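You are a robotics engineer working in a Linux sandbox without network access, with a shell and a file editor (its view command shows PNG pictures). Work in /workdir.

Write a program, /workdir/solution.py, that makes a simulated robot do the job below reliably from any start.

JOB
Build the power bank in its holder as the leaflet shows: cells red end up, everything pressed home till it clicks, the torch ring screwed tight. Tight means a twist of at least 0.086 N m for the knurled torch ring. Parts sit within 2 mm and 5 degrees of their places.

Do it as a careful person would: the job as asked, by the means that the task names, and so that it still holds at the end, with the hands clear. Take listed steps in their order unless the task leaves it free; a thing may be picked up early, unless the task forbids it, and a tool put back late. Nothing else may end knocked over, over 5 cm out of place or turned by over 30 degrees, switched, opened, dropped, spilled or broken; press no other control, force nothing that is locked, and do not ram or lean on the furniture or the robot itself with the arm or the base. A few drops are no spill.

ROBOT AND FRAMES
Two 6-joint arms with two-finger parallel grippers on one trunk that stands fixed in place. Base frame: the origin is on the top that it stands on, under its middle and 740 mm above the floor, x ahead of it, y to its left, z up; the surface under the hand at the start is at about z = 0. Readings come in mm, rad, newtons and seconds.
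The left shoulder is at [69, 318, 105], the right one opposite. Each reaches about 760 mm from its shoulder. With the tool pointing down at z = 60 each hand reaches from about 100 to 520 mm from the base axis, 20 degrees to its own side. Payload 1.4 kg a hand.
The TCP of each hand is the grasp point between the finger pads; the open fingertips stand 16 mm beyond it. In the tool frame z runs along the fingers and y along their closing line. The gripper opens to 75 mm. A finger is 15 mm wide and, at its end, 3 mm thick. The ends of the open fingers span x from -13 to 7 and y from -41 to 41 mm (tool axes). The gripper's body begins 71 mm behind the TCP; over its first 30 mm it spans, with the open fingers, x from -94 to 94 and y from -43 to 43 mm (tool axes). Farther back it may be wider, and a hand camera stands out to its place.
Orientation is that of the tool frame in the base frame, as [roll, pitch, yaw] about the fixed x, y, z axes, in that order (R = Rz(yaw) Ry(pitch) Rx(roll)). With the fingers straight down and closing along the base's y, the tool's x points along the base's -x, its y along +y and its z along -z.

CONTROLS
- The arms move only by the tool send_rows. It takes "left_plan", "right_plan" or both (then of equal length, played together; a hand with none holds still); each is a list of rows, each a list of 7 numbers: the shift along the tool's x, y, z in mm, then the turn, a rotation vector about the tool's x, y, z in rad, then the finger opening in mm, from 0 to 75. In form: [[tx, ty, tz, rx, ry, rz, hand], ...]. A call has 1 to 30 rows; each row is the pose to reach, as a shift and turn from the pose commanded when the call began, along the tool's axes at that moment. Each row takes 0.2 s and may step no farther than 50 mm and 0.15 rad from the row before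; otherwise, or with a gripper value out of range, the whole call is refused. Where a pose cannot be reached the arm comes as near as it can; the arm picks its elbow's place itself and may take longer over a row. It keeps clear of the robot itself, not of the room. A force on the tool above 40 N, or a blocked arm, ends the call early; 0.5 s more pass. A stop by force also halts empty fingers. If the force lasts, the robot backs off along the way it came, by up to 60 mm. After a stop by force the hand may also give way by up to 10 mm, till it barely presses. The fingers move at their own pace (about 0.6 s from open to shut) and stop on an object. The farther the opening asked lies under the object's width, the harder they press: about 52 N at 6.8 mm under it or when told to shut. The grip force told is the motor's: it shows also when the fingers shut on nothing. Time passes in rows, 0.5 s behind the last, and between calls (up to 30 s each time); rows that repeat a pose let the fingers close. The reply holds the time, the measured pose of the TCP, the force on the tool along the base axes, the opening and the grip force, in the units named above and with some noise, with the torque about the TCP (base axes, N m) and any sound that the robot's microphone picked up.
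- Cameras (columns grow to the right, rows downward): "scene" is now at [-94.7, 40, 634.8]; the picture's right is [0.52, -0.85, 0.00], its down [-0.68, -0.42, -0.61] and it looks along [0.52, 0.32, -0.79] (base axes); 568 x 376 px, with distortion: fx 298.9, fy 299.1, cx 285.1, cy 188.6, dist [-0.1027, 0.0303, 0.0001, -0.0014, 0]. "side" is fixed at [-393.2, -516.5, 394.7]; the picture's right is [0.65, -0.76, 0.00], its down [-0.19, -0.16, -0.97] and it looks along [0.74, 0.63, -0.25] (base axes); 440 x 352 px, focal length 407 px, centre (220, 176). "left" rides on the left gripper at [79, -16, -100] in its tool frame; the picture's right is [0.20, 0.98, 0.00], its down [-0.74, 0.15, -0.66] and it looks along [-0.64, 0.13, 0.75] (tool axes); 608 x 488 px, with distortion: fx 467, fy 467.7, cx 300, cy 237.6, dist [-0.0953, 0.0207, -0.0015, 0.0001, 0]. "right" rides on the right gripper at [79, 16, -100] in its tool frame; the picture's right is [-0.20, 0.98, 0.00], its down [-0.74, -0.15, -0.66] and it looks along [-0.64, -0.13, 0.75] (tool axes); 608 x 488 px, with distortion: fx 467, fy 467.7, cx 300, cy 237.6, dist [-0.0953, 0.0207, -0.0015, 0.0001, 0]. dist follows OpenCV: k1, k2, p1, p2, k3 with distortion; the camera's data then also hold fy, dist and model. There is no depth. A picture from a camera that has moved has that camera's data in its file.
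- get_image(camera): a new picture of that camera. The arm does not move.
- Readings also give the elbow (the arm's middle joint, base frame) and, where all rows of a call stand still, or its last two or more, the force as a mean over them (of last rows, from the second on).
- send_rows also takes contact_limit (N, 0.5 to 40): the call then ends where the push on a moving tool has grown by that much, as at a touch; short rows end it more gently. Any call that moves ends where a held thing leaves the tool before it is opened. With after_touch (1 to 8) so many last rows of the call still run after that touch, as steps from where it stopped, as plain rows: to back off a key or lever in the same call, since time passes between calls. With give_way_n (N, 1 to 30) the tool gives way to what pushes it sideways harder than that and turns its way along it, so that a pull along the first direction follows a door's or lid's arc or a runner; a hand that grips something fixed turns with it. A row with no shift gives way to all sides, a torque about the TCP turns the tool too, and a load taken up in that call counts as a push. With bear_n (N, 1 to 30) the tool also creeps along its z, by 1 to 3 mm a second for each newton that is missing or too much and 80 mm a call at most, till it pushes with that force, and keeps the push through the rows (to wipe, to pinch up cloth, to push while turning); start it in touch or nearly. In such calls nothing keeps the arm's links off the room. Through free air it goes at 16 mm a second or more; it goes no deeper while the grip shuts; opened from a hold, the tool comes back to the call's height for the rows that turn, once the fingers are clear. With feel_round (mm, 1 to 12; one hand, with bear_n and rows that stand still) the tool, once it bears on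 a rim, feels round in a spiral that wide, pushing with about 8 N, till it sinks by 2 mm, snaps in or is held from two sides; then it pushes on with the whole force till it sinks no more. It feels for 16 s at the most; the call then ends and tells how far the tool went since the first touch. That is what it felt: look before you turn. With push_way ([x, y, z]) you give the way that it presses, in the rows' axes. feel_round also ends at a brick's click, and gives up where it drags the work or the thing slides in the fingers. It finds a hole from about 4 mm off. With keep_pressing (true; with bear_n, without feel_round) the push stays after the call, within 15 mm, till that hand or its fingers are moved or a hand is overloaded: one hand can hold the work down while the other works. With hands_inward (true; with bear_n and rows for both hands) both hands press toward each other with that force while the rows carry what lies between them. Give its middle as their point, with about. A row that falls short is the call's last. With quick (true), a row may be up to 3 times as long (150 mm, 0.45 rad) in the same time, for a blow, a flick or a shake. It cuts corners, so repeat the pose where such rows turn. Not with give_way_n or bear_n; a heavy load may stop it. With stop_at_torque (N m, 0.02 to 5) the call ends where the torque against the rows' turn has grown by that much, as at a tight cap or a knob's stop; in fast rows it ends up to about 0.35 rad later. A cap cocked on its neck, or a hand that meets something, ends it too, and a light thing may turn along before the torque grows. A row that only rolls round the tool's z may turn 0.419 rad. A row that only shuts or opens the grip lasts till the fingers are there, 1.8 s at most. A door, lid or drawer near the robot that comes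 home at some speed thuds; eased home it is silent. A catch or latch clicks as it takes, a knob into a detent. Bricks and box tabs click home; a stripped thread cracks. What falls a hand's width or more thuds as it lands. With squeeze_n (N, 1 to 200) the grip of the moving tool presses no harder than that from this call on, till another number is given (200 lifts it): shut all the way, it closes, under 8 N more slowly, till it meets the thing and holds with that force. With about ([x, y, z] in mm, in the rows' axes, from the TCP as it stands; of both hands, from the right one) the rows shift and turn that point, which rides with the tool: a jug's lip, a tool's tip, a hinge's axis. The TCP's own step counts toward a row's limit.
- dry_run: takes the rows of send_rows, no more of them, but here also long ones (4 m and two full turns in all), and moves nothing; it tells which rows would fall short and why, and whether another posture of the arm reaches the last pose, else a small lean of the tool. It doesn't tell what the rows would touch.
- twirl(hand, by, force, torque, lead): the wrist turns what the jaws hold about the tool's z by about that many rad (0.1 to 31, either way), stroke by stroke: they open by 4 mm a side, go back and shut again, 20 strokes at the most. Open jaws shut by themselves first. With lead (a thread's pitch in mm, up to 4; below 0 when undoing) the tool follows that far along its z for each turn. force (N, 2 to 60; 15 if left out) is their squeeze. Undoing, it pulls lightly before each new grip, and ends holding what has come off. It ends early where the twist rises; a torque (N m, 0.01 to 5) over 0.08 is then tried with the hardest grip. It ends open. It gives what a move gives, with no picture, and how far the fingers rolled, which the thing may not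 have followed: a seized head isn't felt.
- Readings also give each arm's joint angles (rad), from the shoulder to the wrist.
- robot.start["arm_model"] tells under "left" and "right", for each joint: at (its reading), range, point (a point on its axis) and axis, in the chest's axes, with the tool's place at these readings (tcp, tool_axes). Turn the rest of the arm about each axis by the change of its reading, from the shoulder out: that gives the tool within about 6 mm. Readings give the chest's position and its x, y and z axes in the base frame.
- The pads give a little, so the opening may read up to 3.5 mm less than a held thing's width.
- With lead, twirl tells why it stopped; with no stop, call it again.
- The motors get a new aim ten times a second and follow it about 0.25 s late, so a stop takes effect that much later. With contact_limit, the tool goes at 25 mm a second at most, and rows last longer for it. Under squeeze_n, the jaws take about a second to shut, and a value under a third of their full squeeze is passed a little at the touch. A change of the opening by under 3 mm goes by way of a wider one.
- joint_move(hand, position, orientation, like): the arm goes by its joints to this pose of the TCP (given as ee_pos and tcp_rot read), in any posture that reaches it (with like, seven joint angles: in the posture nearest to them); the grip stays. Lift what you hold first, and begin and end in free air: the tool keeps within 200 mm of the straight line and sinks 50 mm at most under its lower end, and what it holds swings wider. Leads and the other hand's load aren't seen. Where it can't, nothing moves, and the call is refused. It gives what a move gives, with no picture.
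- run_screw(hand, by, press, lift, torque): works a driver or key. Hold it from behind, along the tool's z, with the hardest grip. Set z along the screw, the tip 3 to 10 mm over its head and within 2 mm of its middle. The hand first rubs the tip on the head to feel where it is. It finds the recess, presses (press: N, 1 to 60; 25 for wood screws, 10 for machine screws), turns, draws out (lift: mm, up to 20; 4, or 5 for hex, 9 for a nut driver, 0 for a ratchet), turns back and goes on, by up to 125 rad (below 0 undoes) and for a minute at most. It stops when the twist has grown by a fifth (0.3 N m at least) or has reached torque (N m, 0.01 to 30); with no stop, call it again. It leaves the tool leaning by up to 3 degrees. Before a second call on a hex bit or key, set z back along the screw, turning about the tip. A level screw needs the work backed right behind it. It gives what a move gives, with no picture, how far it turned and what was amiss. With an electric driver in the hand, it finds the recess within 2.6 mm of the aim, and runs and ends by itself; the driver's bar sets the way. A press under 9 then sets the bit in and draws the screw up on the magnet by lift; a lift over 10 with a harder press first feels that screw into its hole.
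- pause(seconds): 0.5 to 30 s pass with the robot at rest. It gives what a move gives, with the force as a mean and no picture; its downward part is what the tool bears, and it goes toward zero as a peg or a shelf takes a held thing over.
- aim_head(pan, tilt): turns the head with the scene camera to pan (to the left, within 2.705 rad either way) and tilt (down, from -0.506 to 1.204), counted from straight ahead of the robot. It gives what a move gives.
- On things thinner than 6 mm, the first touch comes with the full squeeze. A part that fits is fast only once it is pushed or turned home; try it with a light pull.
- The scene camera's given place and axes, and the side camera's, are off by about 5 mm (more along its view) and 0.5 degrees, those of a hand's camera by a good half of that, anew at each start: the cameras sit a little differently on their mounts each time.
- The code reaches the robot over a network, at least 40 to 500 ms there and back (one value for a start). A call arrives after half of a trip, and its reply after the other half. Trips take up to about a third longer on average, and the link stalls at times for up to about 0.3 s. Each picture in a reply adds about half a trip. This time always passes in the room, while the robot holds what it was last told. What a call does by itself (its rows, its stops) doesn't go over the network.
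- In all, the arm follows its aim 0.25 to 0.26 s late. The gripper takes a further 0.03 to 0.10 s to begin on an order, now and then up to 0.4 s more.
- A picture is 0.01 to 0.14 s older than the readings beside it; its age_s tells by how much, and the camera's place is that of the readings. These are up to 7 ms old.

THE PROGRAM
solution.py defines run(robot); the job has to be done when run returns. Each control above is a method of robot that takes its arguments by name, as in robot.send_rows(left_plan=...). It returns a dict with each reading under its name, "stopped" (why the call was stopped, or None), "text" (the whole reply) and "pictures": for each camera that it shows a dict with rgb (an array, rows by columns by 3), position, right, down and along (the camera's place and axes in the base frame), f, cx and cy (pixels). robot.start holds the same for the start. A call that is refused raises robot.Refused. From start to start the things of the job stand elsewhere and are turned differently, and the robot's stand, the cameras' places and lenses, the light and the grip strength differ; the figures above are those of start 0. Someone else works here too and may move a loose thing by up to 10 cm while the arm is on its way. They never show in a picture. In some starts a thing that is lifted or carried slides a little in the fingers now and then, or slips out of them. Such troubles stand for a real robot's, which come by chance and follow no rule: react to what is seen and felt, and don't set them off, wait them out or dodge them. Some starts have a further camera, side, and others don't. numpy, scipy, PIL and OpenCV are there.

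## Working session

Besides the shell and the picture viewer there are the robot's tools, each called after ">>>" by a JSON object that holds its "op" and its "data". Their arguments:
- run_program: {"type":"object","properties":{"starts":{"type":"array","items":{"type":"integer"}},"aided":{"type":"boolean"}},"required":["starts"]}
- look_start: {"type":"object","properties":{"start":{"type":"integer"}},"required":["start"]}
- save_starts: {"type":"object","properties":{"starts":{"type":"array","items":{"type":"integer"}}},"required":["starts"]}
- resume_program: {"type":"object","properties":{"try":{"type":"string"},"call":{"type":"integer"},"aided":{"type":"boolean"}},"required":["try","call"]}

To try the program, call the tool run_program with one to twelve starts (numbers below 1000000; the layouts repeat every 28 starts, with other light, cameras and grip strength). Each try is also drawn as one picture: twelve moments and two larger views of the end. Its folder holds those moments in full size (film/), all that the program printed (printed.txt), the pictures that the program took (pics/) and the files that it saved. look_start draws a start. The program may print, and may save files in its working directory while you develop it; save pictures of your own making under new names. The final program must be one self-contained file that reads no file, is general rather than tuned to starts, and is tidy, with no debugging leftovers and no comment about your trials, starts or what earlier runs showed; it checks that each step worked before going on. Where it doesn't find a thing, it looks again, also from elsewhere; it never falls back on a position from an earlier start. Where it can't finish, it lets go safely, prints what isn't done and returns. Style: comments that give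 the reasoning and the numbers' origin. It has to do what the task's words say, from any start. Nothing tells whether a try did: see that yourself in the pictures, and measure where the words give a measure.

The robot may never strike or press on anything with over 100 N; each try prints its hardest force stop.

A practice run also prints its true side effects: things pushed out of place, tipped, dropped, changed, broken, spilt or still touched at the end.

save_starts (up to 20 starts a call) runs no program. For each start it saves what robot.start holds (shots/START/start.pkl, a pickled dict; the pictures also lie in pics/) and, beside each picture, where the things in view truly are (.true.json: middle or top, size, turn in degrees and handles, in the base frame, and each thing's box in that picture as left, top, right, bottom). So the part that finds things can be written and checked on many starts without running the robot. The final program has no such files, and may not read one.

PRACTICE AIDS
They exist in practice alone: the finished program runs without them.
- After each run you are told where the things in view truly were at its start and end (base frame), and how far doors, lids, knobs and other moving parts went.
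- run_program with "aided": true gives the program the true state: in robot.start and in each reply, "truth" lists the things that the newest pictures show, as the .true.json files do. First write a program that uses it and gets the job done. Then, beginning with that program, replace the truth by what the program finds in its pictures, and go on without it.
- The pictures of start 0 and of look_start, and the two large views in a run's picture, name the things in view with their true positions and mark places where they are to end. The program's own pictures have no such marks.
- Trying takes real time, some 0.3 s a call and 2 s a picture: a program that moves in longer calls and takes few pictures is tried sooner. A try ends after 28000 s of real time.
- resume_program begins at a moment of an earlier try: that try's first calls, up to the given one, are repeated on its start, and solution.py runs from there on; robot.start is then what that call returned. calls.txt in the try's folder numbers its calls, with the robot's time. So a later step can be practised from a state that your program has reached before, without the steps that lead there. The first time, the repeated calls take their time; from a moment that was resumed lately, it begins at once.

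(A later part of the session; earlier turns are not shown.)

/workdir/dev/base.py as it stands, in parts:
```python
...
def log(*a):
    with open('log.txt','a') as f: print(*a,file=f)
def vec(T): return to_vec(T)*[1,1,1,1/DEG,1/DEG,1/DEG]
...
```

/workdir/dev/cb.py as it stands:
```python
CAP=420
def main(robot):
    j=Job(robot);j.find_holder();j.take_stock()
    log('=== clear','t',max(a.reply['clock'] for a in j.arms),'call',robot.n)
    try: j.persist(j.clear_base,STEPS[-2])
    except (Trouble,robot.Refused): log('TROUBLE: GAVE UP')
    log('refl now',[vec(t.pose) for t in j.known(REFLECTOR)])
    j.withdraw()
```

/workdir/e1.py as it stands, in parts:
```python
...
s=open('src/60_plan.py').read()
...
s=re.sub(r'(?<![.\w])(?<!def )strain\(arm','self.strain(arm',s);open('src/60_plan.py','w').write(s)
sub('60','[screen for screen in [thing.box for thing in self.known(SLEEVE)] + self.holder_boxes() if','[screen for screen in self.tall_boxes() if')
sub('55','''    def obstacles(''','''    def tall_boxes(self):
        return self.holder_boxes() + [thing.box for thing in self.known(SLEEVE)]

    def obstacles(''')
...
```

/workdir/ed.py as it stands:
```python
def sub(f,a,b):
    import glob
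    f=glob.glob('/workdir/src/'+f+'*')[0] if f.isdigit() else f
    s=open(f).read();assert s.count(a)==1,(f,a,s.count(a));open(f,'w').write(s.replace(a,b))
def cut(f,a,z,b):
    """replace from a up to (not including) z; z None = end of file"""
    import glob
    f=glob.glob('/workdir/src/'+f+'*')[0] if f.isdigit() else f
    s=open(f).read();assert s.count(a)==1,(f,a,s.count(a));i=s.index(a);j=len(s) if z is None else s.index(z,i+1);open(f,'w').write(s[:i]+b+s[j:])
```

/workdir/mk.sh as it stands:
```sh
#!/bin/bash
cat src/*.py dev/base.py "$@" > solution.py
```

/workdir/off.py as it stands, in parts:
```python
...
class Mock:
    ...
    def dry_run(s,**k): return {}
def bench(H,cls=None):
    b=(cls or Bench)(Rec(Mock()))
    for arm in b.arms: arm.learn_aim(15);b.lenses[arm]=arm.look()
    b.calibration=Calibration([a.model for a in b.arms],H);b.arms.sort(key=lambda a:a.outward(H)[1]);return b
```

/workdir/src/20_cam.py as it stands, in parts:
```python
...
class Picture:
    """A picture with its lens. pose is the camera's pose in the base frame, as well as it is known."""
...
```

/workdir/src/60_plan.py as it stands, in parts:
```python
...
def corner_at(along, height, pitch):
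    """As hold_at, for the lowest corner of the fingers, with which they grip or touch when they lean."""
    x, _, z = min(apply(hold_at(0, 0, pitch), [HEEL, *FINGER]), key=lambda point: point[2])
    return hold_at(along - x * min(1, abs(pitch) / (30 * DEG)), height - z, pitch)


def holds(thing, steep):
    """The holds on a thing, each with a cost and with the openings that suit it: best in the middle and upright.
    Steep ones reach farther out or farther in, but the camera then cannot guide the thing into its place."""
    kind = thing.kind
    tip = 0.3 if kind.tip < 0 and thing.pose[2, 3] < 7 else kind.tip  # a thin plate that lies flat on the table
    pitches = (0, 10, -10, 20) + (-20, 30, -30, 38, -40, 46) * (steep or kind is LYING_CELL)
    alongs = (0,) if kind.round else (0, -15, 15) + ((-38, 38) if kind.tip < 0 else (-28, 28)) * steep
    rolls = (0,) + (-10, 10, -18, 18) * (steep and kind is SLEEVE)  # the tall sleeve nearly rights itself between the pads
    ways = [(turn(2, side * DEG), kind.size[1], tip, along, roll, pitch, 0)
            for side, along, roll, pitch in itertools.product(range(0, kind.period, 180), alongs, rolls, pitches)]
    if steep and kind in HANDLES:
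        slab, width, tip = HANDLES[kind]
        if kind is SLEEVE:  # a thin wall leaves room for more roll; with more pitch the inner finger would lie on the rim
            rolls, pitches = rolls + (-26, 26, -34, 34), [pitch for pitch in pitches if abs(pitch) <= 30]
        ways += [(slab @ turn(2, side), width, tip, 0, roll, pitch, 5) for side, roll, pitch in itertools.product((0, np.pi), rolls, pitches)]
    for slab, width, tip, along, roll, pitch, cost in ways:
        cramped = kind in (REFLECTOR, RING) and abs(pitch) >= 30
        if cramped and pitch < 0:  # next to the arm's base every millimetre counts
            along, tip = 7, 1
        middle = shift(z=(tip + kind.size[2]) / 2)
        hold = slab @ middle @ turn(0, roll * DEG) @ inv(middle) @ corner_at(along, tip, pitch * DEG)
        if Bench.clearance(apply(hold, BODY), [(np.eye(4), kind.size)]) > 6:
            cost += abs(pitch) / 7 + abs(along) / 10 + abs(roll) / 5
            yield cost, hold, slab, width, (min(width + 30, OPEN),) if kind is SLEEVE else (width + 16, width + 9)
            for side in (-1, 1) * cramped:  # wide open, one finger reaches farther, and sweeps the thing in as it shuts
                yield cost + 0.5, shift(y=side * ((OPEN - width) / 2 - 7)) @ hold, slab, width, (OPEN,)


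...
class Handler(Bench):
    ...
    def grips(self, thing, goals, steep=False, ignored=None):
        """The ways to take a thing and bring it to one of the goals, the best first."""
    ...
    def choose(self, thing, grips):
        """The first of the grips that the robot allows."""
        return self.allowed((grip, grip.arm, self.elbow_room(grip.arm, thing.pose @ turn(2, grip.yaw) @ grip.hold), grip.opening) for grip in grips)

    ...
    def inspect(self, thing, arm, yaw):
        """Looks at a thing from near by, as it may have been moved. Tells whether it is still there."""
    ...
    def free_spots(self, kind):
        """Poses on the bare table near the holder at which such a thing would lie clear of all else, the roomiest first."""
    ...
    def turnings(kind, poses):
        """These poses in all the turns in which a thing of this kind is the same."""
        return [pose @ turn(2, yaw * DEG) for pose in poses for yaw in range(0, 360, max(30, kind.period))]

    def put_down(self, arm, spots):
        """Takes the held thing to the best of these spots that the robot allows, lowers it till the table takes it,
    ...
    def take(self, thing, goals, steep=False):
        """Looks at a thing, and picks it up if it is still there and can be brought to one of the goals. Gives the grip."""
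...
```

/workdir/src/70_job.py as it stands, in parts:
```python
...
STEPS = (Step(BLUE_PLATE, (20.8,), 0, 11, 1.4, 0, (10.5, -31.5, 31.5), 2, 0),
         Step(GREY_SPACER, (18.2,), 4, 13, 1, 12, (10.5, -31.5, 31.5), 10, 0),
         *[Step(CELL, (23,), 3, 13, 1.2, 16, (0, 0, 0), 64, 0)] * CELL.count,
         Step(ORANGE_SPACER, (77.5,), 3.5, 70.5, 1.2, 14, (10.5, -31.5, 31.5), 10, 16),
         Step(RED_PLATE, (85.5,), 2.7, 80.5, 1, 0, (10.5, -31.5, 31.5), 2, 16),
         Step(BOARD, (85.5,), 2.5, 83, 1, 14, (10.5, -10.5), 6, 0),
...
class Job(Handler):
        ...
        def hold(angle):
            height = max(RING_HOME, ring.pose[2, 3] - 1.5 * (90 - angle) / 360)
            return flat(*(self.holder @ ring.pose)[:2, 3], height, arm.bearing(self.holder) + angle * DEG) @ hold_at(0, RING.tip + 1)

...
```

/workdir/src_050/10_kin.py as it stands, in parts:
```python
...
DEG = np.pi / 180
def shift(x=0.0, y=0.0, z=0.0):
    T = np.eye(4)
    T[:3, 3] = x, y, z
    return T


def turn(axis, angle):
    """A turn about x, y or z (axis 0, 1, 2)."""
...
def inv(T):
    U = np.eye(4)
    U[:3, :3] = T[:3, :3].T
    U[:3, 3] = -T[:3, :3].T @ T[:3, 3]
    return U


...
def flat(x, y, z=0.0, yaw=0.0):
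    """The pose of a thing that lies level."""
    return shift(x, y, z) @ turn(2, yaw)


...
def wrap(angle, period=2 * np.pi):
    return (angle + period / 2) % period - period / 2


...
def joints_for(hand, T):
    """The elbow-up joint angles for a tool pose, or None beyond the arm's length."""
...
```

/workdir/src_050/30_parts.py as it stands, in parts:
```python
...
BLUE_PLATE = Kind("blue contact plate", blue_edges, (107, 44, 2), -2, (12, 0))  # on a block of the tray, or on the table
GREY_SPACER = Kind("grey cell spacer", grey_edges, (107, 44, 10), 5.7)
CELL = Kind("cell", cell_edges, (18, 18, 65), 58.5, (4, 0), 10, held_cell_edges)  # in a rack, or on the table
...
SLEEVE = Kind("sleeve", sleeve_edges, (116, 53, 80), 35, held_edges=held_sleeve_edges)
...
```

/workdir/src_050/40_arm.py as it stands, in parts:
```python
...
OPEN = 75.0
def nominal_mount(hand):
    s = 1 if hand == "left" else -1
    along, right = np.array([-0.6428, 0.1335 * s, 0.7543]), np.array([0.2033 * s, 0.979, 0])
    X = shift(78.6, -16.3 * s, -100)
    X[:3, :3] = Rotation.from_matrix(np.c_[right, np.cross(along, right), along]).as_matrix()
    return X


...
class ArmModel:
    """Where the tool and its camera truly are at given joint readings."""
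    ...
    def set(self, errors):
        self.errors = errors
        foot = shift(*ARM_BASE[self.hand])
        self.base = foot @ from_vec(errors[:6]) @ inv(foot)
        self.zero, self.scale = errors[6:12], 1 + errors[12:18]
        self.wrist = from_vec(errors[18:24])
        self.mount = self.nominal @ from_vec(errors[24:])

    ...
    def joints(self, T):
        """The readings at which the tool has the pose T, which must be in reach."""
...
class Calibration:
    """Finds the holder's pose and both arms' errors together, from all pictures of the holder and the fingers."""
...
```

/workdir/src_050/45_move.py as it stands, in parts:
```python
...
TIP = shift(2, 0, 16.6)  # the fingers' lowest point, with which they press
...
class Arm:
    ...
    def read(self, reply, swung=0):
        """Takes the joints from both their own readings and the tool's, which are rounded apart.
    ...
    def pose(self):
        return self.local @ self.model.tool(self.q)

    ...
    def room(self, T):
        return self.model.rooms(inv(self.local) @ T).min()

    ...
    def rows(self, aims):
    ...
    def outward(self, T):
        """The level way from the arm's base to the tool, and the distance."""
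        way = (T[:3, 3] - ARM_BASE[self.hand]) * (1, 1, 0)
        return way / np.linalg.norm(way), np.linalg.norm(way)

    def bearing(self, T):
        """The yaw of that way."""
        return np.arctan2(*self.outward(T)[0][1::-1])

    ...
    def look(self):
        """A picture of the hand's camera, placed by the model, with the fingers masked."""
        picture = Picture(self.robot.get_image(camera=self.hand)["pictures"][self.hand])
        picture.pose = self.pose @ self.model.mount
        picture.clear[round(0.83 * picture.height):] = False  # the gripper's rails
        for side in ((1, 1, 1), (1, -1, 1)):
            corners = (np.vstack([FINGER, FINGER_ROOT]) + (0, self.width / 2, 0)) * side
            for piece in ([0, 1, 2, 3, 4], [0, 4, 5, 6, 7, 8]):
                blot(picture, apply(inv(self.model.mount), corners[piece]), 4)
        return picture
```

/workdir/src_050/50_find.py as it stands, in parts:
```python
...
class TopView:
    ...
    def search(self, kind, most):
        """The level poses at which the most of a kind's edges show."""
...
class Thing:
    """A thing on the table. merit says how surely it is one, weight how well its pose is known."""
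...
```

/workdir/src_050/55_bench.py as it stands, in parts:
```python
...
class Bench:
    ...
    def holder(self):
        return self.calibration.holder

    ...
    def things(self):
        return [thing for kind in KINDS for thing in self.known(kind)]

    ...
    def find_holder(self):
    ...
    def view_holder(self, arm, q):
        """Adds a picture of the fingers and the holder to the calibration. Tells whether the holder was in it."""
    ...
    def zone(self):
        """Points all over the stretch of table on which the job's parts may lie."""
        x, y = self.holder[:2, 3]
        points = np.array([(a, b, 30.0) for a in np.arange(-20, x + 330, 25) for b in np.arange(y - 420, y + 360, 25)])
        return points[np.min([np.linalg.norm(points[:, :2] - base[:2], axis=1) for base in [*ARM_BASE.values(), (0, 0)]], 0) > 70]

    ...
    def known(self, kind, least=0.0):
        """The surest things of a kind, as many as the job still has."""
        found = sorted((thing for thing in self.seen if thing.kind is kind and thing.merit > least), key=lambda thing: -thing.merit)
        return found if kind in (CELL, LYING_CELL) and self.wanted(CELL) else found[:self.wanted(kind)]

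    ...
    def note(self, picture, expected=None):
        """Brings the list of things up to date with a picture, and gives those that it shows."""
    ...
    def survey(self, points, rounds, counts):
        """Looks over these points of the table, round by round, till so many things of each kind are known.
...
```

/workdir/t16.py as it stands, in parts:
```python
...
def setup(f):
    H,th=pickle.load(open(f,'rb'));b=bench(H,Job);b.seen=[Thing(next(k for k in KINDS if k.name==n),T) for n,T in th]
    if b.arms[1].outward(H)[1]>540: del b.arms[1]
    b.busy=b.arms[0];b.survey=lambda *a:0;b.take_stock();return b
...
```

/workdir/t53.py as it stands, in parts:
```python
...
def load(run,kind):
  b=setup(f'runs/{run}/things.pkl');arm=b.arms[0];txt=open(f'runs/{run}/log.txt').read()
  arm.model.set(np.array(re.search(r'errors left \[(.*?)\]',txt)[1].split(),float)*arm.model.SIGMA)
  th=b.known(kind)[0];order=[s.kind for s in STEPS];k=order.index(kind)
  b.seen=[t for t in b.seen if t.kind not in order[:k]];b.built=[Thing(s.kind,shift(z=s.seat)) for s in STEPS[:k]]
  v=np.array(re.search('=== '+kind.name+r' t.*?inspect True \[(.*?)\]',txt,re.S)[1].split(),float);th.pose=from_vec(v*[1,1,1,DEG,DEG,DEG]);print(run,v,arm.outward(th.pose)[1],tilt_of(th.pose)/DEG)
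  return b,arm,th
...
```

View /workdir/runs/051_start116/film.png

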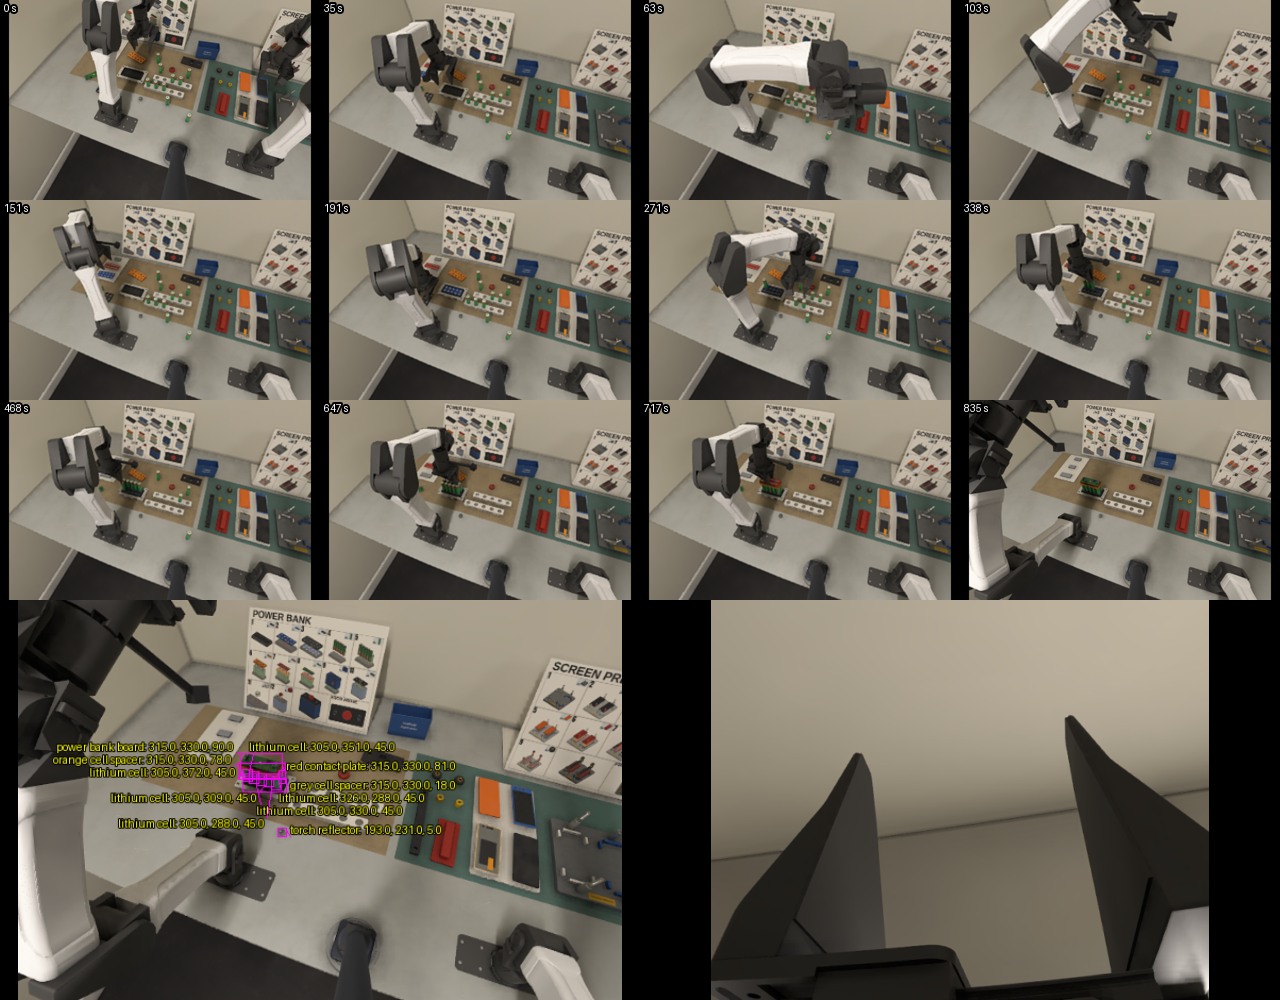

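```bash
cd /workdir && cat t59.py | head -50; sed -n 1,40p t57.py
```

```text
from t53 import *
b=setup('runs/042_start26/things.pkl');arm=b.arms[0];txt=open('runs/042_start26/log.txt').read()
arm.model.set(np.array(re.search(r'errors left \[(.*?)\]',txt)[1].split(),float)*arm.model.SIGMA)
th=b.known(REFLECTOR)[0];print([(t.kind.name,vec(t.pose)[[0,1,5]].round()) for t in sorted(b.things,key=lambda o:apart(o.pose,th.pose))[:5]])
spots=b.turnings(th.kind,b.free_spots(th.kind)[:5])
for keep_ in (KINDS,(RACK,RING,REFLECTOR)):
    b.seen=[t for t in b.seen if t.kind in keep_]
    print([(G(th,g),round(wrap(g.yaw)/DEG)) for g in b.grips(th,spots,True)[:6]],bool(b.raking(th)))
ims=[]
for n,H in((26,(262,479)),(16,(216,331)),(27,(319,-112)),(23,(308,28)),(19,(312,330)),(22,(323,439))):
    s=pickle.load(open(f'shots/{n}/start.pkl','rb'));p=Picture(s['pictures']['scene']);im=p.rgb[:,:,::-1].copy()
    for x in range(500,701,50):
      for y in range(-400,851,50):
        u=np.rint(p.pixels(np.array([[x,y,0.]]))[0]).astype(int).tolist();cv2.circle(im,u,1,(0,0,255) if x==600 else (0,160,0),-1)
        if x==500 and y%100==0: cv2.putText(im,str(y//100),(u[0]-4,u[1]+12),0,0.35,(255,0,255),1)
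    for y in np.linspace(-210,280,50): cv2.circle(im,np.rint(p.pixels(np.array([[H[0]+270,H[1]+y,0.]]))[0]).astype(int).tolist(),1,(255,255,0),-1)
    cv2.putText(im,str(n),(105,30),0,0.7,(0,255,255),2);ims.append(cv2.resize(cv2.resize(im,(568,376))[10:220,100:480],None,fx=1.5,fy=1.5))
cv2.imwrite('v/a.png',np.vstack([np.hstack(ims[i:i+3]) for i in range(0,6,3)]))
from t16 import *
b=setup(sys.argv[1]);arm=b.arms[0];kind=globals()[sys.argv[2]];th=b.known(kind)[0];b.seen=[t for t in b.seen if t is th or t.kind is RACK]
spots=b.turnings(th.kind,b.free_spots(th.kind)[:20]);o=[]
for c,h,s,w,*_ in holds(th,True):
    for y in (0,np.pi):
      T=th.pose@turn(2,y)@h
      o.append((round(arm.room(T),2),round(arm.room(shift(z=15)@T),2),round(arm.room(shift(*8*arm.outward(T)[0])@shift(z=15)@T),2),'w',w,'c',round(c,1),'j',arm.model.rooms(T).argmin(),'body',apply(T,BODY)[:,2].min().round(),'gap',b.clearance(apply(T,hand_points(w+9)),b.obstacles(th)).round(1),'end',np.round(min(b.end_cost(arm,g,h,w,b.obstacles(th)) for g in spots),1) if arm.room(T)>-0.2 else 0))
for l in sorted(o,reverse=True)[:6]: print(*l)
print(sorted({(round(c,1),round(np.arctan2((inv(s)@h)[0,2],-h[2,2])/DEG)) for c,h,s,w,*_ in holds(th,True) if w<30}))
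```

```bash
cd /workdir && cat t16.py | head -30; cat t53.py | head -20; for r in 046_start88 043_start4 042_start4; do echo "-- $r"; grep -a "slee(" runs/$r/log.txt | cut -c1-600; grep -a errors runs/$r/log.txt | cut -c1-260; sed -n '/=== sleeve/,/=== cover/p' runs/$r/log.txt | grep -v dry_run | grep -E "inspect|grip|make way|put down|close|TROUBLE| at " | cut -c1-170 | head -12; done; for r in 046_start89 042_start5; do echo "-- $r"; grep -a "slee(" runs/$r/log.txt | cut -c1-600; grep -v dry_run runs/$r/log.txt | grep -A14 "make way cell" | cut -c1-170 | head -24; grep -c dry_run runs/$r/log.txt; done; python - <<'EOF'
import cv2,numpy as np,glob
a=[cv2.imread(f) for f in sorted(glob.glob('/workdir/runs/051_start116/pics/*left.png'),key=lambda f:int(f.split('/')[-1].split('_')[0]))[-6:-3]]
b=[cv2.imread(f) for f in sorted(glob.glob('/workdir/runs/051_start117/pics/*left.png'),key=lambda f:int(f.split('/')[-1].split('_')[0]))[-3:]]
cv2.imwrite('/workdir/v/a.png',np.vstack([np.hstack([cv2.resize(i,(420,340)) for i in x]) for x in (a,b)]))
EOF
```

```text
from off import *
import sys
def setup(f):
    H,th=pickle.load(open(f,'rb'));b=bench(H,Job);b.seen=[Thing(next(k for k in KINDS if k.name==n),T) for n,T in th]
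    if b.arms[1].outward(H)[1]>540: del b.arms[1]
    b.busy=b.arms[0];b.survey=lambda *a:0;b.take_stock();return b
def G(th,g): return f"{g.cost:.0f}{g.arm.hand[0]}"+(f"/p{np.arctan2(g.hold[0,2],-g.hold[2,2])/DEG:.0f}" if g.cost>2 else '')
if __name__=='__main__':
 for f in sys.argv[1:]:
    b=setup(f);o=[];t=time.time()
    for step in STEPS:
        pl=b.places(step);goals=[b.holder@p@shift(z=step.entries[0]-step.seat) for p in pl]
        op=[(th,b.grips(th,goals)) for th in b.known(step.kind)];op.sort(key=lambda p:p[1][0].cost if p[1] else 50)
        if op:
            th,g=op[0]
            if g: o.append(f"{step.kind.name[:3]}:{G(th,g[0])}")
            else:
                sp=b.free_spots(th.kind);sp=list(itertools.islice((s for s in sp[:150] if any(g.cost<6 for g in b.grips(Thing(th.kind,s),goals,ignored=th))),5 if th.kind.round else 20));g=b.grips(th,b.turnings(th.kind,sp),True)
                o.append(f"{step.kind.name[:3].upper()}({th.pose[0,3]:.0f},{th.pose[1,3]:.0f};{yaw_of(th.pose)/DEG:.0f}) spots {len(sp)} "+(G(th,g[0]) if g else f'NONE rake {bool(b.raking(th))} '+str([o.kind.name for o in sorted(b.things,key=lambda o:apart(o.pose,th.pose))[1:3] if b.raking(th,o)])))
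            b.seen.remove(th)
        else: o.append('MISSING '+step.kind.name)
        b.built.append(Thing(step.kind,pl[0]))
    print(f[-22:-4],vec(b.holder)[:2].round(),round(time.time()-t),' '.join(o))
from t16 import *
import re
def load(run,kind):
  b=setup(f'runs/{run}/things.pkl');arm=b.arms[0];txt=open(f'runs/{run}/log.txt').read()
  arm.model.set(np.array(re.search(r'errors left \[(.*?)\]',txt)[1].split(),float)*arm.model.SIGMA)
  th=b.known(kind)[0];order=[s.kind for s in STEPS];k=order.index(kind)
  b.seen=[t for t in b.seen if t.kind not in order[:k]];b.built=[Thing(s.kind,shift(z=s.seat)) for s in STEPS[:k]]
  v=np.array(re.search('=== '+kind.name+r' t.*?inspect True \[(.*?)\]',txt,re.S)[1].split(),float);th.pose=from_vec(v*[1,1,1,DEG,DEG,DEG]);print(run,v,arm.outward(th.pose)[1],tilt_of(th.pose)/DEG)
  return b,arm,th
if __name__=='__main__':
 for run in sys.argv[1:]:
  b,arm,th=load(run,BOARD);spots=b.turnings(th.kind,b.free_spots(th.kind)[:20]);o=[]
  for c,h,s,w,*_ in holds(th,True):
    for y in (0,np.pi):
      T=th.pose@turn(2,y)@h
      o.append((round(arm.room(T),2),round(arm.room(shift(z=15)@T),2),round(arm.room(shift(*8*arm.outward(T)[0])@shift(z=15)@T),2),'w',w,'c',round(c,1),'j',arm.model.rooms(T).argmin(),'body',apply(T,BODY)[:,2].min().round(),'gap',b.clearance(apply(T,hand_points(w+9)),b.obstacles(th)).round(1),'end',np.round(min(b.end_cost(arm,g,h,w,b.obstacles(th)) for g in spots),1) if arm.room(T)>-0.2 else 0))
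  for l in sorted(o,reverse=True)[:6]: print(*l)
-- 046_start88
blue(378,535,15;92) oran(439,360,1;71) red (454,537,15;88) boar(254,536,1;136) slee(583,-19,-0;99) grey(214,445,-0;-0) cove(499,47,0;86) rack(270,138,-2;90) rack(329,153,-4;90) cell(388,43,3;-0) cell(272,222,6;0) cell(381,195,3;0) cell(444,229,3;-0) cell(327,71,5;0) cell(327,111,4;0) cell(207,100,2;0) cell(156,-8,4;0) cell(269,136,7;-0) cell(269,177,4;0) torc(411,136,-3;-0) refl(193,233,-2;0)
errors left [-0.4  0.2 -0.   0.1 -0.6 -0.1 -0.3  0.5 -0.5 -0.5 -0.3  0.9  0.3  0.2  0.4 -0.3  0.  -0.4 -0.2 -0.4 -0.1 -0.2 -0.2 -0.4  0.3  1.3  0.3 -0.1  0.2 -0.2] [316.04 331.26   0.     0.     0.    89.53]
 inspect True [583.16 -14.92   0.47  -0.26   0.71 100.36] moved [0.35 4.1  0.97] things 6
 make way sleeve
 inspect True [581.22 -20.11   0.44   0.06   0.58  99.01] moved [-1.94 -5.19 -0.02] things 6
 grip 15.6 left [ -5.45  23.46  69.03  43.78  37.72 163.4 ] 32 q [-34.14  48.65 -37.24 -47.41  -5.98 -53.67]
 close 0.81 43 [ 1.28  0.37  0.56  0.25 -1.38  1.84]
 at [-0.31 -0.34  0.16  0.05 -0.05 -0.17]
 put down [ 0.34  2.21  0.19  0.54 -0.09 -0.11] [216.3 351.9   0.   -0.   -0.  -90. ] []
 inspect True [218.51 349.34   0.4   -0.66  -1.66 -90.38] moved [-0.   -2.22  0.21] things 6
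 grip 1.9 left [ 0.  0. 35.  0.  0.  0.] 75.0 q [ 29.36 -15.88  45.63 -27.13  -1.13  57.85]
 close 1.0 57 [-0.07  1.76  0.25  0.84 -1.29  0.08]
 at [-0.14  0.64  0.25 -0.08  0.06  0.1 ]
-- 043_start4
blue(376,534,13;93) oran(438,355,1;71) red (450,535,13;88) boar(253,534,-3;136) slee(583,-17,-1;100) grey(209,447,1;0) cove(498,49,0;87) rack(329,113,-1;89) rack(271,139,-1;90) cell(209,101,3;0) cell(442,225,5;-0) cell(391,48,4;-0) cell(271,179,6;0) cell(380,192,3;-0) cell(329,74,3;-0) cell(329,113,4;0) cell(270,217,5;-0) cell(271,140,5;0) cell(159,-8,4;0) torc(413,137,-2;-0) refl(193,231,-1;-0)
errors left [-0.4  0.1 -0.1 -0.1 -0.9 -0.  -0.1  0.7 -0.6 -0.5 -0.2  0.8  0.5  0.3  0.1 -0.6  0.  -0.5 -0.1 -0.3 -0.7 -0.3 -0.5 -0.4  0.3 -0.6 -1.5  0.1  0.1 -0.1] [315.44 329.94   0.     0.     0.    89.65]
 inspect True [583.67 -13.41   0.11  -0.45   0.17  98.91] moved [0.87 3.59 0.69] things 21
 make way sleeve
 inspect True [583.15 -14.32   0.65   0.06  -0.07  99.5 ] moved [-0.52 -0.9   0.54] things 21
 grip 14.7 left [ -5.45  23.46  69.03  43.78  37.72 163.4 ] 32 q [-33.9   48.05 -36.14 -47.82  -5.6  -53.53]
 close 1.0 53 [ 0.37  0.89  0.67 -0.08  0.37 -0.04]
 at [ 0.11  0.39  0.97 -0.28  0.38  0.33]
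 put down [-1.08  0.59  1.35 -0.08  0.48 -0.08] [135.44 129.94   0.     0.     0.    60.  ] []
 inspect True [136.78 131.64   0.32  -0.67  -0.21  59.64] moved [ 2.4   2.34 -1.03] things 21
 grip 2.2 left [ 0.  0. 35.  0.  0.  0.] 75.0 q [-72.55 -10.    40.54 -28.74   0.12 -49.79]
 close 1.0 59 [ 1.34 -1.58  0.18 -0.97 -0.33 -0.08]
 at [-0.18 -0.46  0.28  0.07 -0.02 -0.14]
 put down [-1.71 -0.09  0.23  0.07  0.18 -0.26] [215.44 329.94   0.     0.     0.    90.  ] []
-- 042_start4
blue(377,536,10;92) oran(437,358,1;72) red (451,534,13;88) boar(257,529,10;135) slee(583,-17,0;100) grey(208,445,-0;-180) cove(499,47,-0;86) rack(329,113,-1;89) rack(271,139,-1;90) cell(209,100,4;0) cell(271,180,3;0) cell(380,195,4;-0) cell(390,45,5;-0) cell(329,74,3;0) cell(329,113,5;-0) cell(271,140,6;-0) cell(443,229,4;0) cell(271,217,5;0) cell(156,-10,1;0) torc(413,137,-3;0) refl(193,231,-1;-0)
errors left [-0.4  0.1 -0.1 -0.1 -0.8 -0.  -0.1  0.8 -0.7 -0.5 -0.2  0.8  1.   0.3  0.4 -0.5 -0.  -0.3 -0.1 -0.3 -0.6 -0.4 -0.4 -0.4  0.3 -0.5 -1.5  0.2  0.1 -0.1] [315.36 329.86   0.     0.     0.    89.68]
TROUBLE a pose on the way is out of reach [('persist', 2256), ('cycle', 2341), ('fetch', 1963), ('take', 1862), ('inspect', 1687), ('look_over', 1670), ('leaning', 906)]
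TROUBLE a pose on the way is out of reach [('persist', 2256), ('cycle', 2341), ('fetch', 1963), ('take', 1862), ('inspect', 1687), ('look_over', 1670), ('leaning', 906)]
TROUBLE a pose on the way is out of reach [('persist', 2256), ('cycle', 2341), ('fetch', 1963), ('take', 1862), ('inspect', 1687), ('look_over', 1670), ('leaning', 906)]
TROUBLE a pose on the way is out of reach [('persist', 2256), ('cycle', 2341), ('fetch', 1963), ('take', 1862), ('inspect', 1687), ('look_over', 1670), ('leaning', 906)]
TROUBLE a pose on the way is out of reach [('persist', 2256), ('cycle', 2341), ('fetch', 1963), ('take', 1862), ('inspect', 1687), ('look_over', 1670), ('leaning', 906)]
TROUBLE: GAVE UP
-- 046_start89
blue(356,661,8;91) oran(411,243,-3;95) red (430,657,14;87) boar(511,724,4;112) slee(528,133,1;112) grey(142,709,3;118) cove(429,481,0;82) rack(335,182,-0;97) rack(265,170,-4;91) cell(423,358,2;0) cell(414,82,4;0) cell(340,143,4;0) cell(263,212,3;0) cell(332,182,4;-0) cell(331,224,1;0) cell(211,225,0;0) cell(122,115,4;-0) cell(265,254,0;0) cell(142,293,1;0) torc(536,413,-2;0) refl(410,140,0;-0)
0
-- 042_start5
blue(363,658,9;90) oran(414,240,-0;94) red (438,652,15;86) boar(516,722,6;112) slee(528,131,0;111) grey(152,708,4;117) cove(434,478,1;81) rack(335,181,-2;97) rack(265,170,-3;90) cell(426,356,4;-0) cell(339,142,5;0) cell(334,180,7;-0) cell(410,79,7;-0) cell(330,220,5;0) cell(123,118,5;0) cell(212,225,2;0) cell(265,256,3;0) cell(146,292,1;0) cell(265,212,1;-0) torc(540,409,-1;-0) refl(409,137,-2;-0)
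0
```

View /workdir/v/a.png

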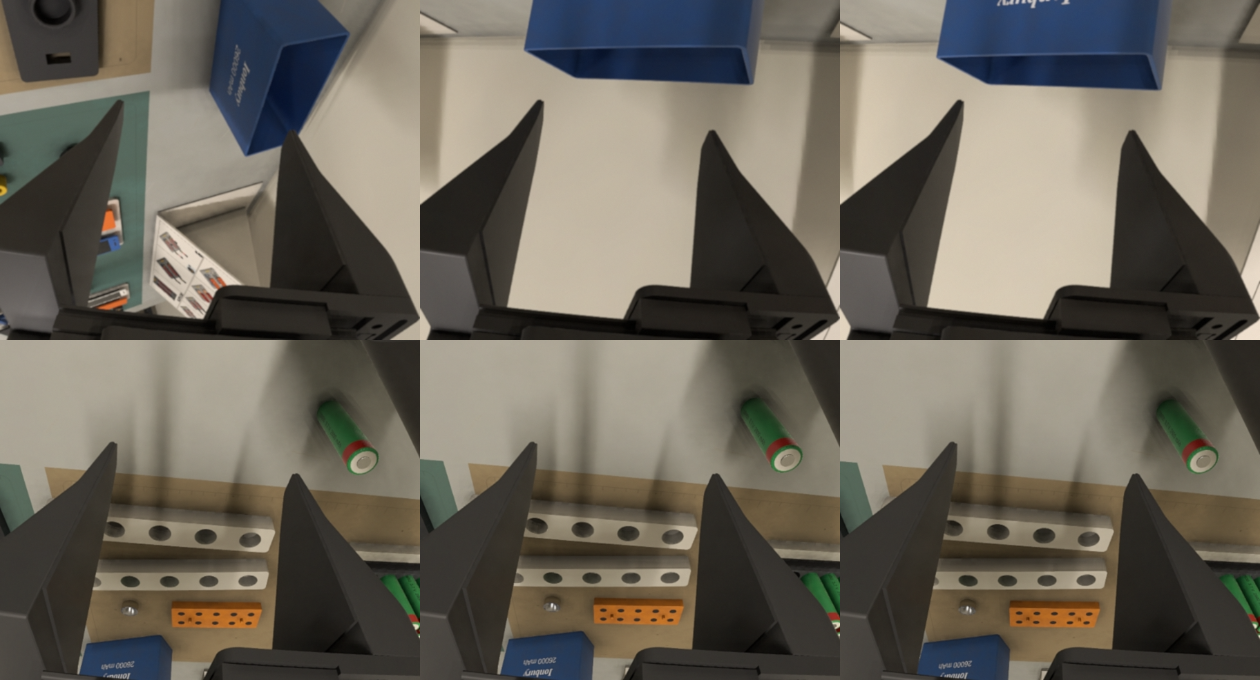

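```bash
cd /workdir && for r in 046_start89 042_start5; do echo "-- $r"; grep -a errors runs/$r/log.txt | cut -c1-200; grep -a -B3 -A9 -E "inspect True \[ ?14[0-9]\.[0-9]+ +2[89][0-9]" runs/$r/log.txt | cut -c1-190 | head -24; done; python - <<'EOF'
from ed import *
sub('60','''        ways += [(slab @ turn(2, side), width, tip, 0, roll, pitch, 5) for side, roll, pitch in itertools.product((0, np.pi), rolls, pitches)]
''','''        ways += [(slab @ turn(2, side), width, tip, along, roll, pitch, 5) for side, roll, pitch in itertools.product((0, np.pi), rolls, pitches)
                 for along in ((0, -18, -34) if kind is SLEEVE and pitch >= 20 else (0,))]  # the wall's near end is the easiest to reach
''')
EOF
./mk.sh dev/cb.py; cat > t61.py <<'EOF'
from t53 import *
b,arm,th=load('046_start88',SLEEVE);spots=b.turnings(th.kind,b.free_spots(th.kind)[:20]);P=th.pose
def D(g):
    h=inv(g.slab)@g.hold;return (round(g.cost,1),g.width,round((h@TIP)[0,3]),round(np.arctan2(h[0,2],-h[2,2])/DEG),round(np.arcsin(h[1,2])/DEG))
for out in (0,6,12,20,28):
    th.pose=shift(*arm.outward(P)[0]*out)@P;t=time.time();g=b.grips(th,spots,True);print(out,len(g),[D(x) for x in g[:4]],round(time.time()-t,1))
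b=setup('runs/046_start89/things.pkl');arm=b.arms[0];txt=open('runs/046_start89/log.txt').read()
arm.model.set(np.array(re.search(r'errors left \[(.*?)\]',txt)[1].split(),float)*arm.model.SIGMA)
th=min(b.known(CELL),key=lambda t:arm.outward(t.pose)[1]);b.seen=[t for t in b.seen if t is th or t.kind not in(CELL,BLUE_PLATE,GREY_SPACER)];th.pose=shift(146,291)
spots=b.turnings(th.kind,b.free_spots(th.kind)[:5])
for steep in (False,True):
    g=b.grips(th,spots,steep);print(len(g),[(D(x)[0],D(x)[3],round(wrap(x.yaw-arm.bearing(th.pose))/DEG),x.opening) for x in g[:40]])
EOF
python t61.py
```

```text
-- 046_start89
errors left [ 0.5 -0.1 -0.1 -0.2 -0.3  0.2  1.1 -0.   0.1  0.9 -0.4  0.2  1.  -0.3  0.4 -0.6  0.2 -0.2  0.  -0.1 -0.2 -0.2 -0.3 -0.1 -1.4 -0.2 -1.3 -0.7  0.3 -0.7] [310.57 430.2    0.     0.     0.   
   # 397 send_rows {'heard': 'snap'}
 pressed [-21.49  10.19  84.21] to [-21.89   9.64  77.49] True
=== cell t 653.6 call 397
 inspect True [144.48 284.59   1.72  -1.28   0.18   0.05] moved [ 2.46 -8.69  1.01] things 10
 grip 10.1 left [-3.32  0.   59.65  0.   10.    0.  ] 34.0 q [  6.59 -26.79  47.59 -14.79  -2.89  10.48]
 close 1.0 56 [-3.06  1.01  0.29  0.22  0.61 -0.  ]
 lined 0 [0.64 0.91 0.09]
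 at [ 0.5  -0.71 -0.65  0.09  0.47  0.1 ]
 held 0.98 65 [ 0.55  1.98 -0.2   1.8  -0.46 -0.3 ] 16.8
 held 0.92 61 [-0.18 -0.    0.03 -0.04  0.14  0.01] 16.8
 fix 0.91 122 [-0.45  0.5  -0.33  0.11  0.01 -0.03] sd [0.1  0.05 0.24]
 held 0.94 62 [ 0.11  0.04 -0.08  0.04 -0.06 -0.  ] 16.8
 fix 0.85 101 [-0.19  0.63  0.12  0.06  0.    0.02] sd [0.08 0.05 0.19]
-- 042_start5
errors left [ 0.6 -0.1 -0.2  0.1 -0.2  0.1  0.6 -0.  -0.1  1.  -0.6  0.2  0.1  0.3  0.4 -1.   0.2 -0.3  0.1 -0.1 -0.4 -0.4 -0.3 -0.1  0.8  0.6 -0.4  0.7  0.5  0.1] [314.01 429.01   0.     0.     0.   
046_start88 [583.16 -14.92   0.47  -0.26   0.71 100.36] 610.6316336384809 0.6630867326857056
0 12 [(np.float64(15.5), 2, 4, 33, 22), (np.float64(16.3), np.float64(53.0), -25, 39, 14), (np.float64(17.3), 2, -14, 33, 22), (np.float64(17.9), 2, 2, 24, 32)] 0.6
6 9 [(np.float64(17.3), 2, -14, 33, 22), (np.float64(18.3), 2, 4, 35, 29), (np.float64(18.7), 2, -16, 24, 32), (np.float64(19.6), 2, -30, 33, 22)] 0.5
12 8 [(np.float64(17.7), 2, -14, 33, 22), (np.float64(18.3), 2, 4, 35, 29), (np.float64(19.4), 2, -16, 24, 32), (np.float64(19.6), 2, -30, 33, 22)] 0.4
20 5 [(np.float64(18.3), 2, 4, 35, 29), (np.float64(19.6), 2, -30, 33, 22), (np.float64(20.2), 2, -14, 35, 29), (np.float64(20.4), 2, -32, 24, 32)] 0.3
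28 3 [(np.float64(18.9), 2, 4, 35, 29), (np.float64(20.2), 2, -14, 35, 29), (np.float64(24.0), 2, -30, 35, 29)] 0.2
53 [(np.float64(8.7), -10, 30, np.float64(34.0)), (np.float64(11.8), 0, 30, np.float64(34.0)), (np.float64(12.6), -10, 45, np.float64(34.0)), (np.float64(13.8), 0, 45, np.float64(34.0)), (np.float64(17.1), -10, 15, np.float64(34.0)), (np.float64(18.4), 0, 60, np.float64(34.0)), (np.float64(19.0), -10, 60, np.float64(34.0)), (np.float64(19.4), 10, 45, np.float64(34.0)), (np.float64(19.7), 10, 30, np.float64(34.0)), (np.float64(22.0), 10, 60, np.float64(34.0)), (np.float64(24.1), 0, 0, np.float64(34.0)), (np.float64(24.1), 0, 15, np.float64(34.0)), (np.float64(24.1), 0, -15, np.float64(34.0)), (np.float64(24.3), 0, -30, np.float64(34.0)), (np.float64(24.5), 0, -45, np.float64(34.0)), (np.float64(24.6), 0, 75, np.float64(34.0)), (np.float64(24.7), 0, -60, np.float64(34.0)), (np.float64(25.0), 0, -75, np.float64(34.0)), (np.float64(25.2), 20, 45, np.float64(34.0)), (np.float64(25.4), 0, 90, np.float64(34.0)), (np.float64(25.4), 0, -90, np.float64(34.0)), (np.float64(25.5), 20, 60, np.float64(34.0)), (np.float64(25.8), -10, 0, np.float64(34.0)), (np.float64(25.8), 10, 0, np.float64(34.0)), (np.float64(25.8), -10, -15, np.float64(34.0)), (np.float64(25.8), -10, -30, np.float64(34.0)), (np.float64(25.8), 10, 15, np.float64(34.0)), (np.float64(25.8), 10, -15, np.float64(34.0)), (np.float64(25.9), -10, -45, np.float64(34.0)), (np.float64(25.9), 0, 105, np.float64(34.0)), (np.float64(25.9), 0, -105, np.float64(34.0)), (np.float64(25.9), -10, -60, np.float64(34.0)), (np.float64(26.0), 10, -30, np.float64(34.0)), (np.float64(26.0), -10, 75, np.float64(34.0)), (np.float64(26.1), -10, -75, np.float64(34.0)), (np.float64(26.1), 10, -45, np.float64(34.0)), (np.float64(26.2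), -10, 90, np.float64(34.0)), (np.float64(26.3), -10, -90, np.float64(34.0)), (np.float64(26.3), 10, -60, np.float64(34.0)), (np.float64(26.5), -10, 105, np.float64(34.0))]
89 [(np.float64(7.3), -20, 30, np.float64(34.0)), (np.float64(7.7), -30, 30, np.float64(34.0)), (np.float64(8.7), -10, 30, np.float64(34.0)), (np.float64(11.6), -20, 15, np.float64(34.0)), (np.float64(11.7), -30, 45, np.float64(34.0)), (np.float64(11.8), 0, 30, np.float64(34.0)), (np.float64(12.0), -20, 45, np.float64(34.0)), (np.float64(12.6), -10, 45, np.float64(34.0)), (np.float64(13.8), 0, 45, np.float64(34.0)), (np.float64(17.1), -10, 15, np.float64(34.0)), (np.float64(18.4), 0, 60, np.float64(34.0)), (np.float64(19.0), -10, 60, np.float64(34.0)), (np.float64(19.4), 10, 45, np.float64(34.0)), (np.float64(19.7), -20, 60, np.float64(34.0)), (np.float64(19.7), 10, 30, np.float64(34.0)), (np.float64(20.3), -30, 60, np.float64(34.0)), (np.float64(21.3), -30, -30, np.float64(34.0)), (np.float64(22.0), 10, 60, np.float64(34.0)), (np.float64(22.2), -30, -45, np.float64(34.0)), (np.float64(23.7), -20, 0, np.float64(34.0)), (np.float64(24.0), -20, -45, np.float64(34.0)), (np.float64(24.1), 0, 0, np.float64(34.0)), (np.float64(24.1), 0, 15, np.float64(34.0)), (np.float64(24.1), 0, -15, np.float64(34.0)), (np.float64(24.3), 0, -30, np.float64(34.0)), (np.float64(24.4), -20, -30, np.float64(34.0)), (np.float64(24.5), 0, -45, np.float64(34.0)), (np.float64(24.6), 0, 75, np.float64(34.0)), (np.float64(24.7), 0, -60, np.float64(34.0)), (np.float64(25.0), 0, -75, np.float64(34.0)), (np.float64(25.2), 20, 45, np.float64(34.0)), (np.float64(25.4), 0, 90, np.float64(34.0)), (np.float64(25.4), 0, -90, np.float64(34.0)), (np.float64(25.5), 20, 60, np.float64(34.0)), (np.float64(25.8), -10, 0, np.float64(34.0)), (np.float64(25.8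), 10, 0, np.float64(34.0)), (np.float64(25.8), -10, -15, np.float64(34.0)), (np.float64(25.8), -10, -30, np.float64(34.0)), (np.float64(25.8), 10, 15, np.float64(34.0)), (np.float64(25.8), 10, -15, np.float64(34.0))]
```

```bash
cd /workdir && cat > t62.py <<'EOF'
from t16 import *
import glob,json
def replay(run,ncal=11):
    fs=sorted(glob.glob(f'runs/{run}/pics/*left.png'),key=lambda f:int(f.split('/')[-1].split('_')[0]))
    H=flat(315,330 if '116' in run else 430,0,90*DEG);b=bench(H,Job);del b.arms[1];arm=b.arms[0];b.busy=arm
    b.calibration=Calibration([a.model for a in b.arms]*1+[ArmModel('right')],H)
    def pic(f):
        d=json.load(open(f[:-4]+'.json'));d['rgb']=cv2.imread(f)[:,:,::-1];p=Picture(d)
        arm.q=joints_for('left',p.pose@inv(nominal_mount('left')));arm.width=75
        arm.robot=type('R',(),{'get_image':staticmethod(lambda camera:{'pictures':{'left':d}}),'n':0})
        return arm.look()
    for f in fs[2:ncal]:
        b.visit=lambda a,q,f=f:pic(f);print(f[-13:],b.view_holder(arm,None),end=' ')
    print((arm.model.errors/arm.model.SIGMA).round(1))
    return b,arm,fs,pic
def D(g):
    h=inv(g.slab)@g.hold;return (round(float(g.cost),1),int(g.width),round((h@TIP)[0,3]),round(np.arctan2(h[0,2],-h[2,2])/DEG),round(np.arcsin(h[1,2])/DEG))
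if __name__=='__main__':
    b,arm,fs,pic=replay('051_start116')
    b.built=[Thing(s.kind,shift(z=s.seat)) for s in STEPS[:15]]
    for f in fs[-7:]:
        b.note(pic(f),(b.known(SLEEVE)+[None])[0]);print(f[-13:],[(t.kind.name[:4],vec(t.pose).round(),round(t.merit,2)) for t in b.things])
        for th in b.known(SLEEVE):
            spots=b.turnings(th.kind,b.free_spots(th.kind)[:20]);print('   ',[D(g) for g in b.grips(th,spots,True)])
    replay('051_start117')
EOF
timeout 120 python t62.py 2>&1 | tail -30 | cut -c1-400; cat > dev/fx.py <<'EOF'
CAP=330
def main(robot):
    import re
    j=Job(robot);j.find_holder();arm=j.arms[0];z=j.zone()
    if j.holder[1,3]>400:
        j.survey(z[np.hypot(z[:,0]-150,z[:,1]-290)<40],2,{CELL:1})
        th=min(j.known(CELL),key=lambda t:arm.outward(t.pose)[1]);old=j.known
        j.known=lambda kind,least=0.0:[t for t in old(kind,least) if kind is not CELL or t is th]
        j.inspect(th,arm,arm.bearing(th.pose));arm.opening=34
        yaws=list(range(-90,91,15));log('yaws',yaws);raw=robot.r
        for tip,along in ((58.5,0),(58.5,6),(44,0),(30,0)):
            for pitch in (0,-10,-20,-30,-40):
                Ts=[flat(*th.pose[:3,3],arm.bearing(th.pose)+y*DEG)@corner_at(along,tip,pitch*DEG) for y in yaws];o=[]
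                for off in (np.eye(4),shift(*(-5*arm.outward(th.pose)[0]+(0,0,26)))):
                    ok=[i for i,T in enumerate(Ts) if arm.room(off@T)>0.03]
                    if not ok: continue
                    r=raw.dry_run(**arm.rows([arm.joints(off@Ts[i]) for i in ok]));t=next((v for k,v in r.items() if 'fall short' in k),'')
                    bad=[ok[int(n)-1] for n in re.findall(r'\d+',t.split('(')[0])]
                    o.append(''.join(' ' if i not in ok else 'x' if i in bad else 'O' for i in range(len(yaws))))
                log('probe',tip,along,pitch,o)
        spots=j.turnings(CELL,j.free_spots(CELL)[:5]);gs=j.grips(th,spots,True)
        log([(round(float(g.cost)),round(np.arctan2(g.hold[0,2],-g.hold[2,2])/DEG),round(wrap(g.yaw-arm.bearing(th.pose))/DEG)) for g in gs[:8]],'q',arm.q/DEG);arm.opening=OPEN
        log('chosen',j.choose(th,gs[:8]) is not None)
    else:
        j.survey(z[np.hypot(z[:,0]-560,z[:,1]+20)<60],2,{SLEEVE:1});th=j.known(SLEEVE)[0]
        j.inspect(th,arm,arm.bearing(th.pose));oh=holds
        globals()['holds']=lambda t,s:[h for h in oh(t,s) if h[3]<5 and (inv(h[2])@h[1]@TIP)[0,3]<-22]
        spots=j.turnings(SLEEVE,[flat(205,345,0,90*DEG)])
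        g=j.take(th,spots,True);log('took',g is not None)
        if g: j.put_down(arm,spots);j.inspect(th,arm,arm.bearing(th.pose))
EOF
./mk.sh dev/fx.py
```

```text
/027_left.png True cal 0.93 1.0 148 [-0.34 -0.67 -0.12 -0.13 -0.3  -0.1 ]
/030_left.png True cal 0.74 1.0 144 [ 0.33  1.88  0.49  0.17 -0.1   0.05]
/034_left.png True cal 0.94 1.0 168 [ 0.92 -0.1   0.81 -0.33 -0.13 -0.09]
/037_left.png True cal 0.86 0.99 163 [ 0.41 -0.19  0.27 -0.18 -0.02  0.08]
/041_left.png True cal 0.86 0.0 0 [0. 0. 0. 0. 0. 0.]
/046_left.png False [-0.4  0.1 -0.1 -0.2 -0.3 -0.  -0.   0.1 -1.  -0.4 -0.2  0.8 -0.4  0.8  0.7 -0.6  0.2 -0.3 -0.2 -0.4 -0.5 -0.2 -0.5 -0.3 -0.1  1.2 -2.  -0.6  0.4  0.6]
/546_left.png [('slee', array([582., -15.,   2.,  -1.,   0., 100.]), np.float64(0.82))]
    [(15.6, 2, 4, 33, 22), (16.9, 2, 2, 24, 32), (17.5, 2, -32, 22, 24), (18.1, 2, -14, 35, 29), (18.2, 2, -14, 33, 22), (18.7, 2, -16, 24, 32), (18.8, 2, -30, 31, 16), (19.4, 53, -25, 39, 14), (19.7, 2, -30, 35, 29), (20.1, 2, -30, 33, 22), (20.4, 2, -32, 24, 32), (20.6, 2, 4, 35, 29), (22.0, 53, -12, 39, 14), (22.6, 2, -14, 35, 29), (24.1, 2, -30, 35, 29)]
/550_left.png [('slee', array([645.,   3.,   2.,  -0.,   0.,  96.]), np.float64(0.87)), ('cove', array([498.,  50.,  -0.,  -1.,  -0.,  86.]), np.float64(0.82))]
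    [(22.9, 2, -8, -24, -32)]
/554_left.png [('slee', array([646.,   5.,   2.,  -1.,   1.,  95.]), np.float64(0.87)), ('cove', array([498.,  50.,  -0.,  -1.,  -0.,  86.]), np.float64(0.82))]
    []
/557_left.png [('slee', array([656.,  -3.,  -0.,  -1.,  -1.,  98.]), np.float64(0.87)), ('cove', array([498.,  50.,  -0.,  -1.,  -0.,  86.]), np.float64(0.82))]
    []
/560_left.png [('slee', array([646.,   2.,   3.,  -1.,   0.,  95.]), np.float64(0.87)), ('cove', array([498.,  50.,  -0.,  -1.,  -0.,  86.]), np.float64(0.82))]
    [(24.8, 2, -8, -24, -32)]
/563_left.png [('slee', array([655.,  -3.,  -0.,  -1.,  -1.,  98.]), np.float64(0.87)), ('cove', array([498.,  50.,  -0.,  -1.,  -0.,  86.]), np.float64(0.82))]
    []
/566_left.png [('slee', array([645.,   2.,   3.,  -1.,   0.,  95.]), np.float64(0.87)), ('cove', array([498.,  50.,  -0.,  -1.,  -0.,  86.]), np.float64(0.82))]
    [(24.6, 2, -8, -24, -32)]
cal 0.85 1.0 127 [ 6.92 -6.3   9.54 -3.12 -0.61 -0.54]
/016_left.png True cal 0.74 1.0 116 [ 2.53 -1.21 -0.44 -0.3  -0.65 -0.23]
/019_left.png True cal 0.72 0.99 141 [-0.08 -1.18  1.1  -0.26  0.06 -0.17]
/023_left.png True cal 0.98 1.0 130 [-0.33  2.08 -0.23  0.26  0.11  0.19]
/027_left.png True cal 0.9 0.99 123 [-0.36 -1.5   0.39 -0.18 -0.19 -0.12]
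/030_left.png True cal 0.77 1.0 131 [-0.18  1.69  0.04  0.12  0.31  0.11]
/034_left.png True cal 0.98 1.0 119 [-0.38 -0.17  0.18 -0.27 -0.17 -0.12]
/037_left.png True cal 0.93 1.0 110 [ 0.14 -0.58 -0.04 -0.05 -0.01 -0.  ]
/041_left.png True cal 0.89 0.0 0 [0. 0. 0. 0. 0. 0.]
/045_left.png False [ 0.6  0.1 -0.1 -0.2 -0.1  0.   0.1 -0.1  0.1  0.9 -0.4  0.3 -0.4 -0.3  0.5 -1.3  0.3  0.  -0.1 -0.1 -0.3 -0.3 -0.3 -0.1 -0.1 -0.   0.8  0.1  1.2  1.1]
```

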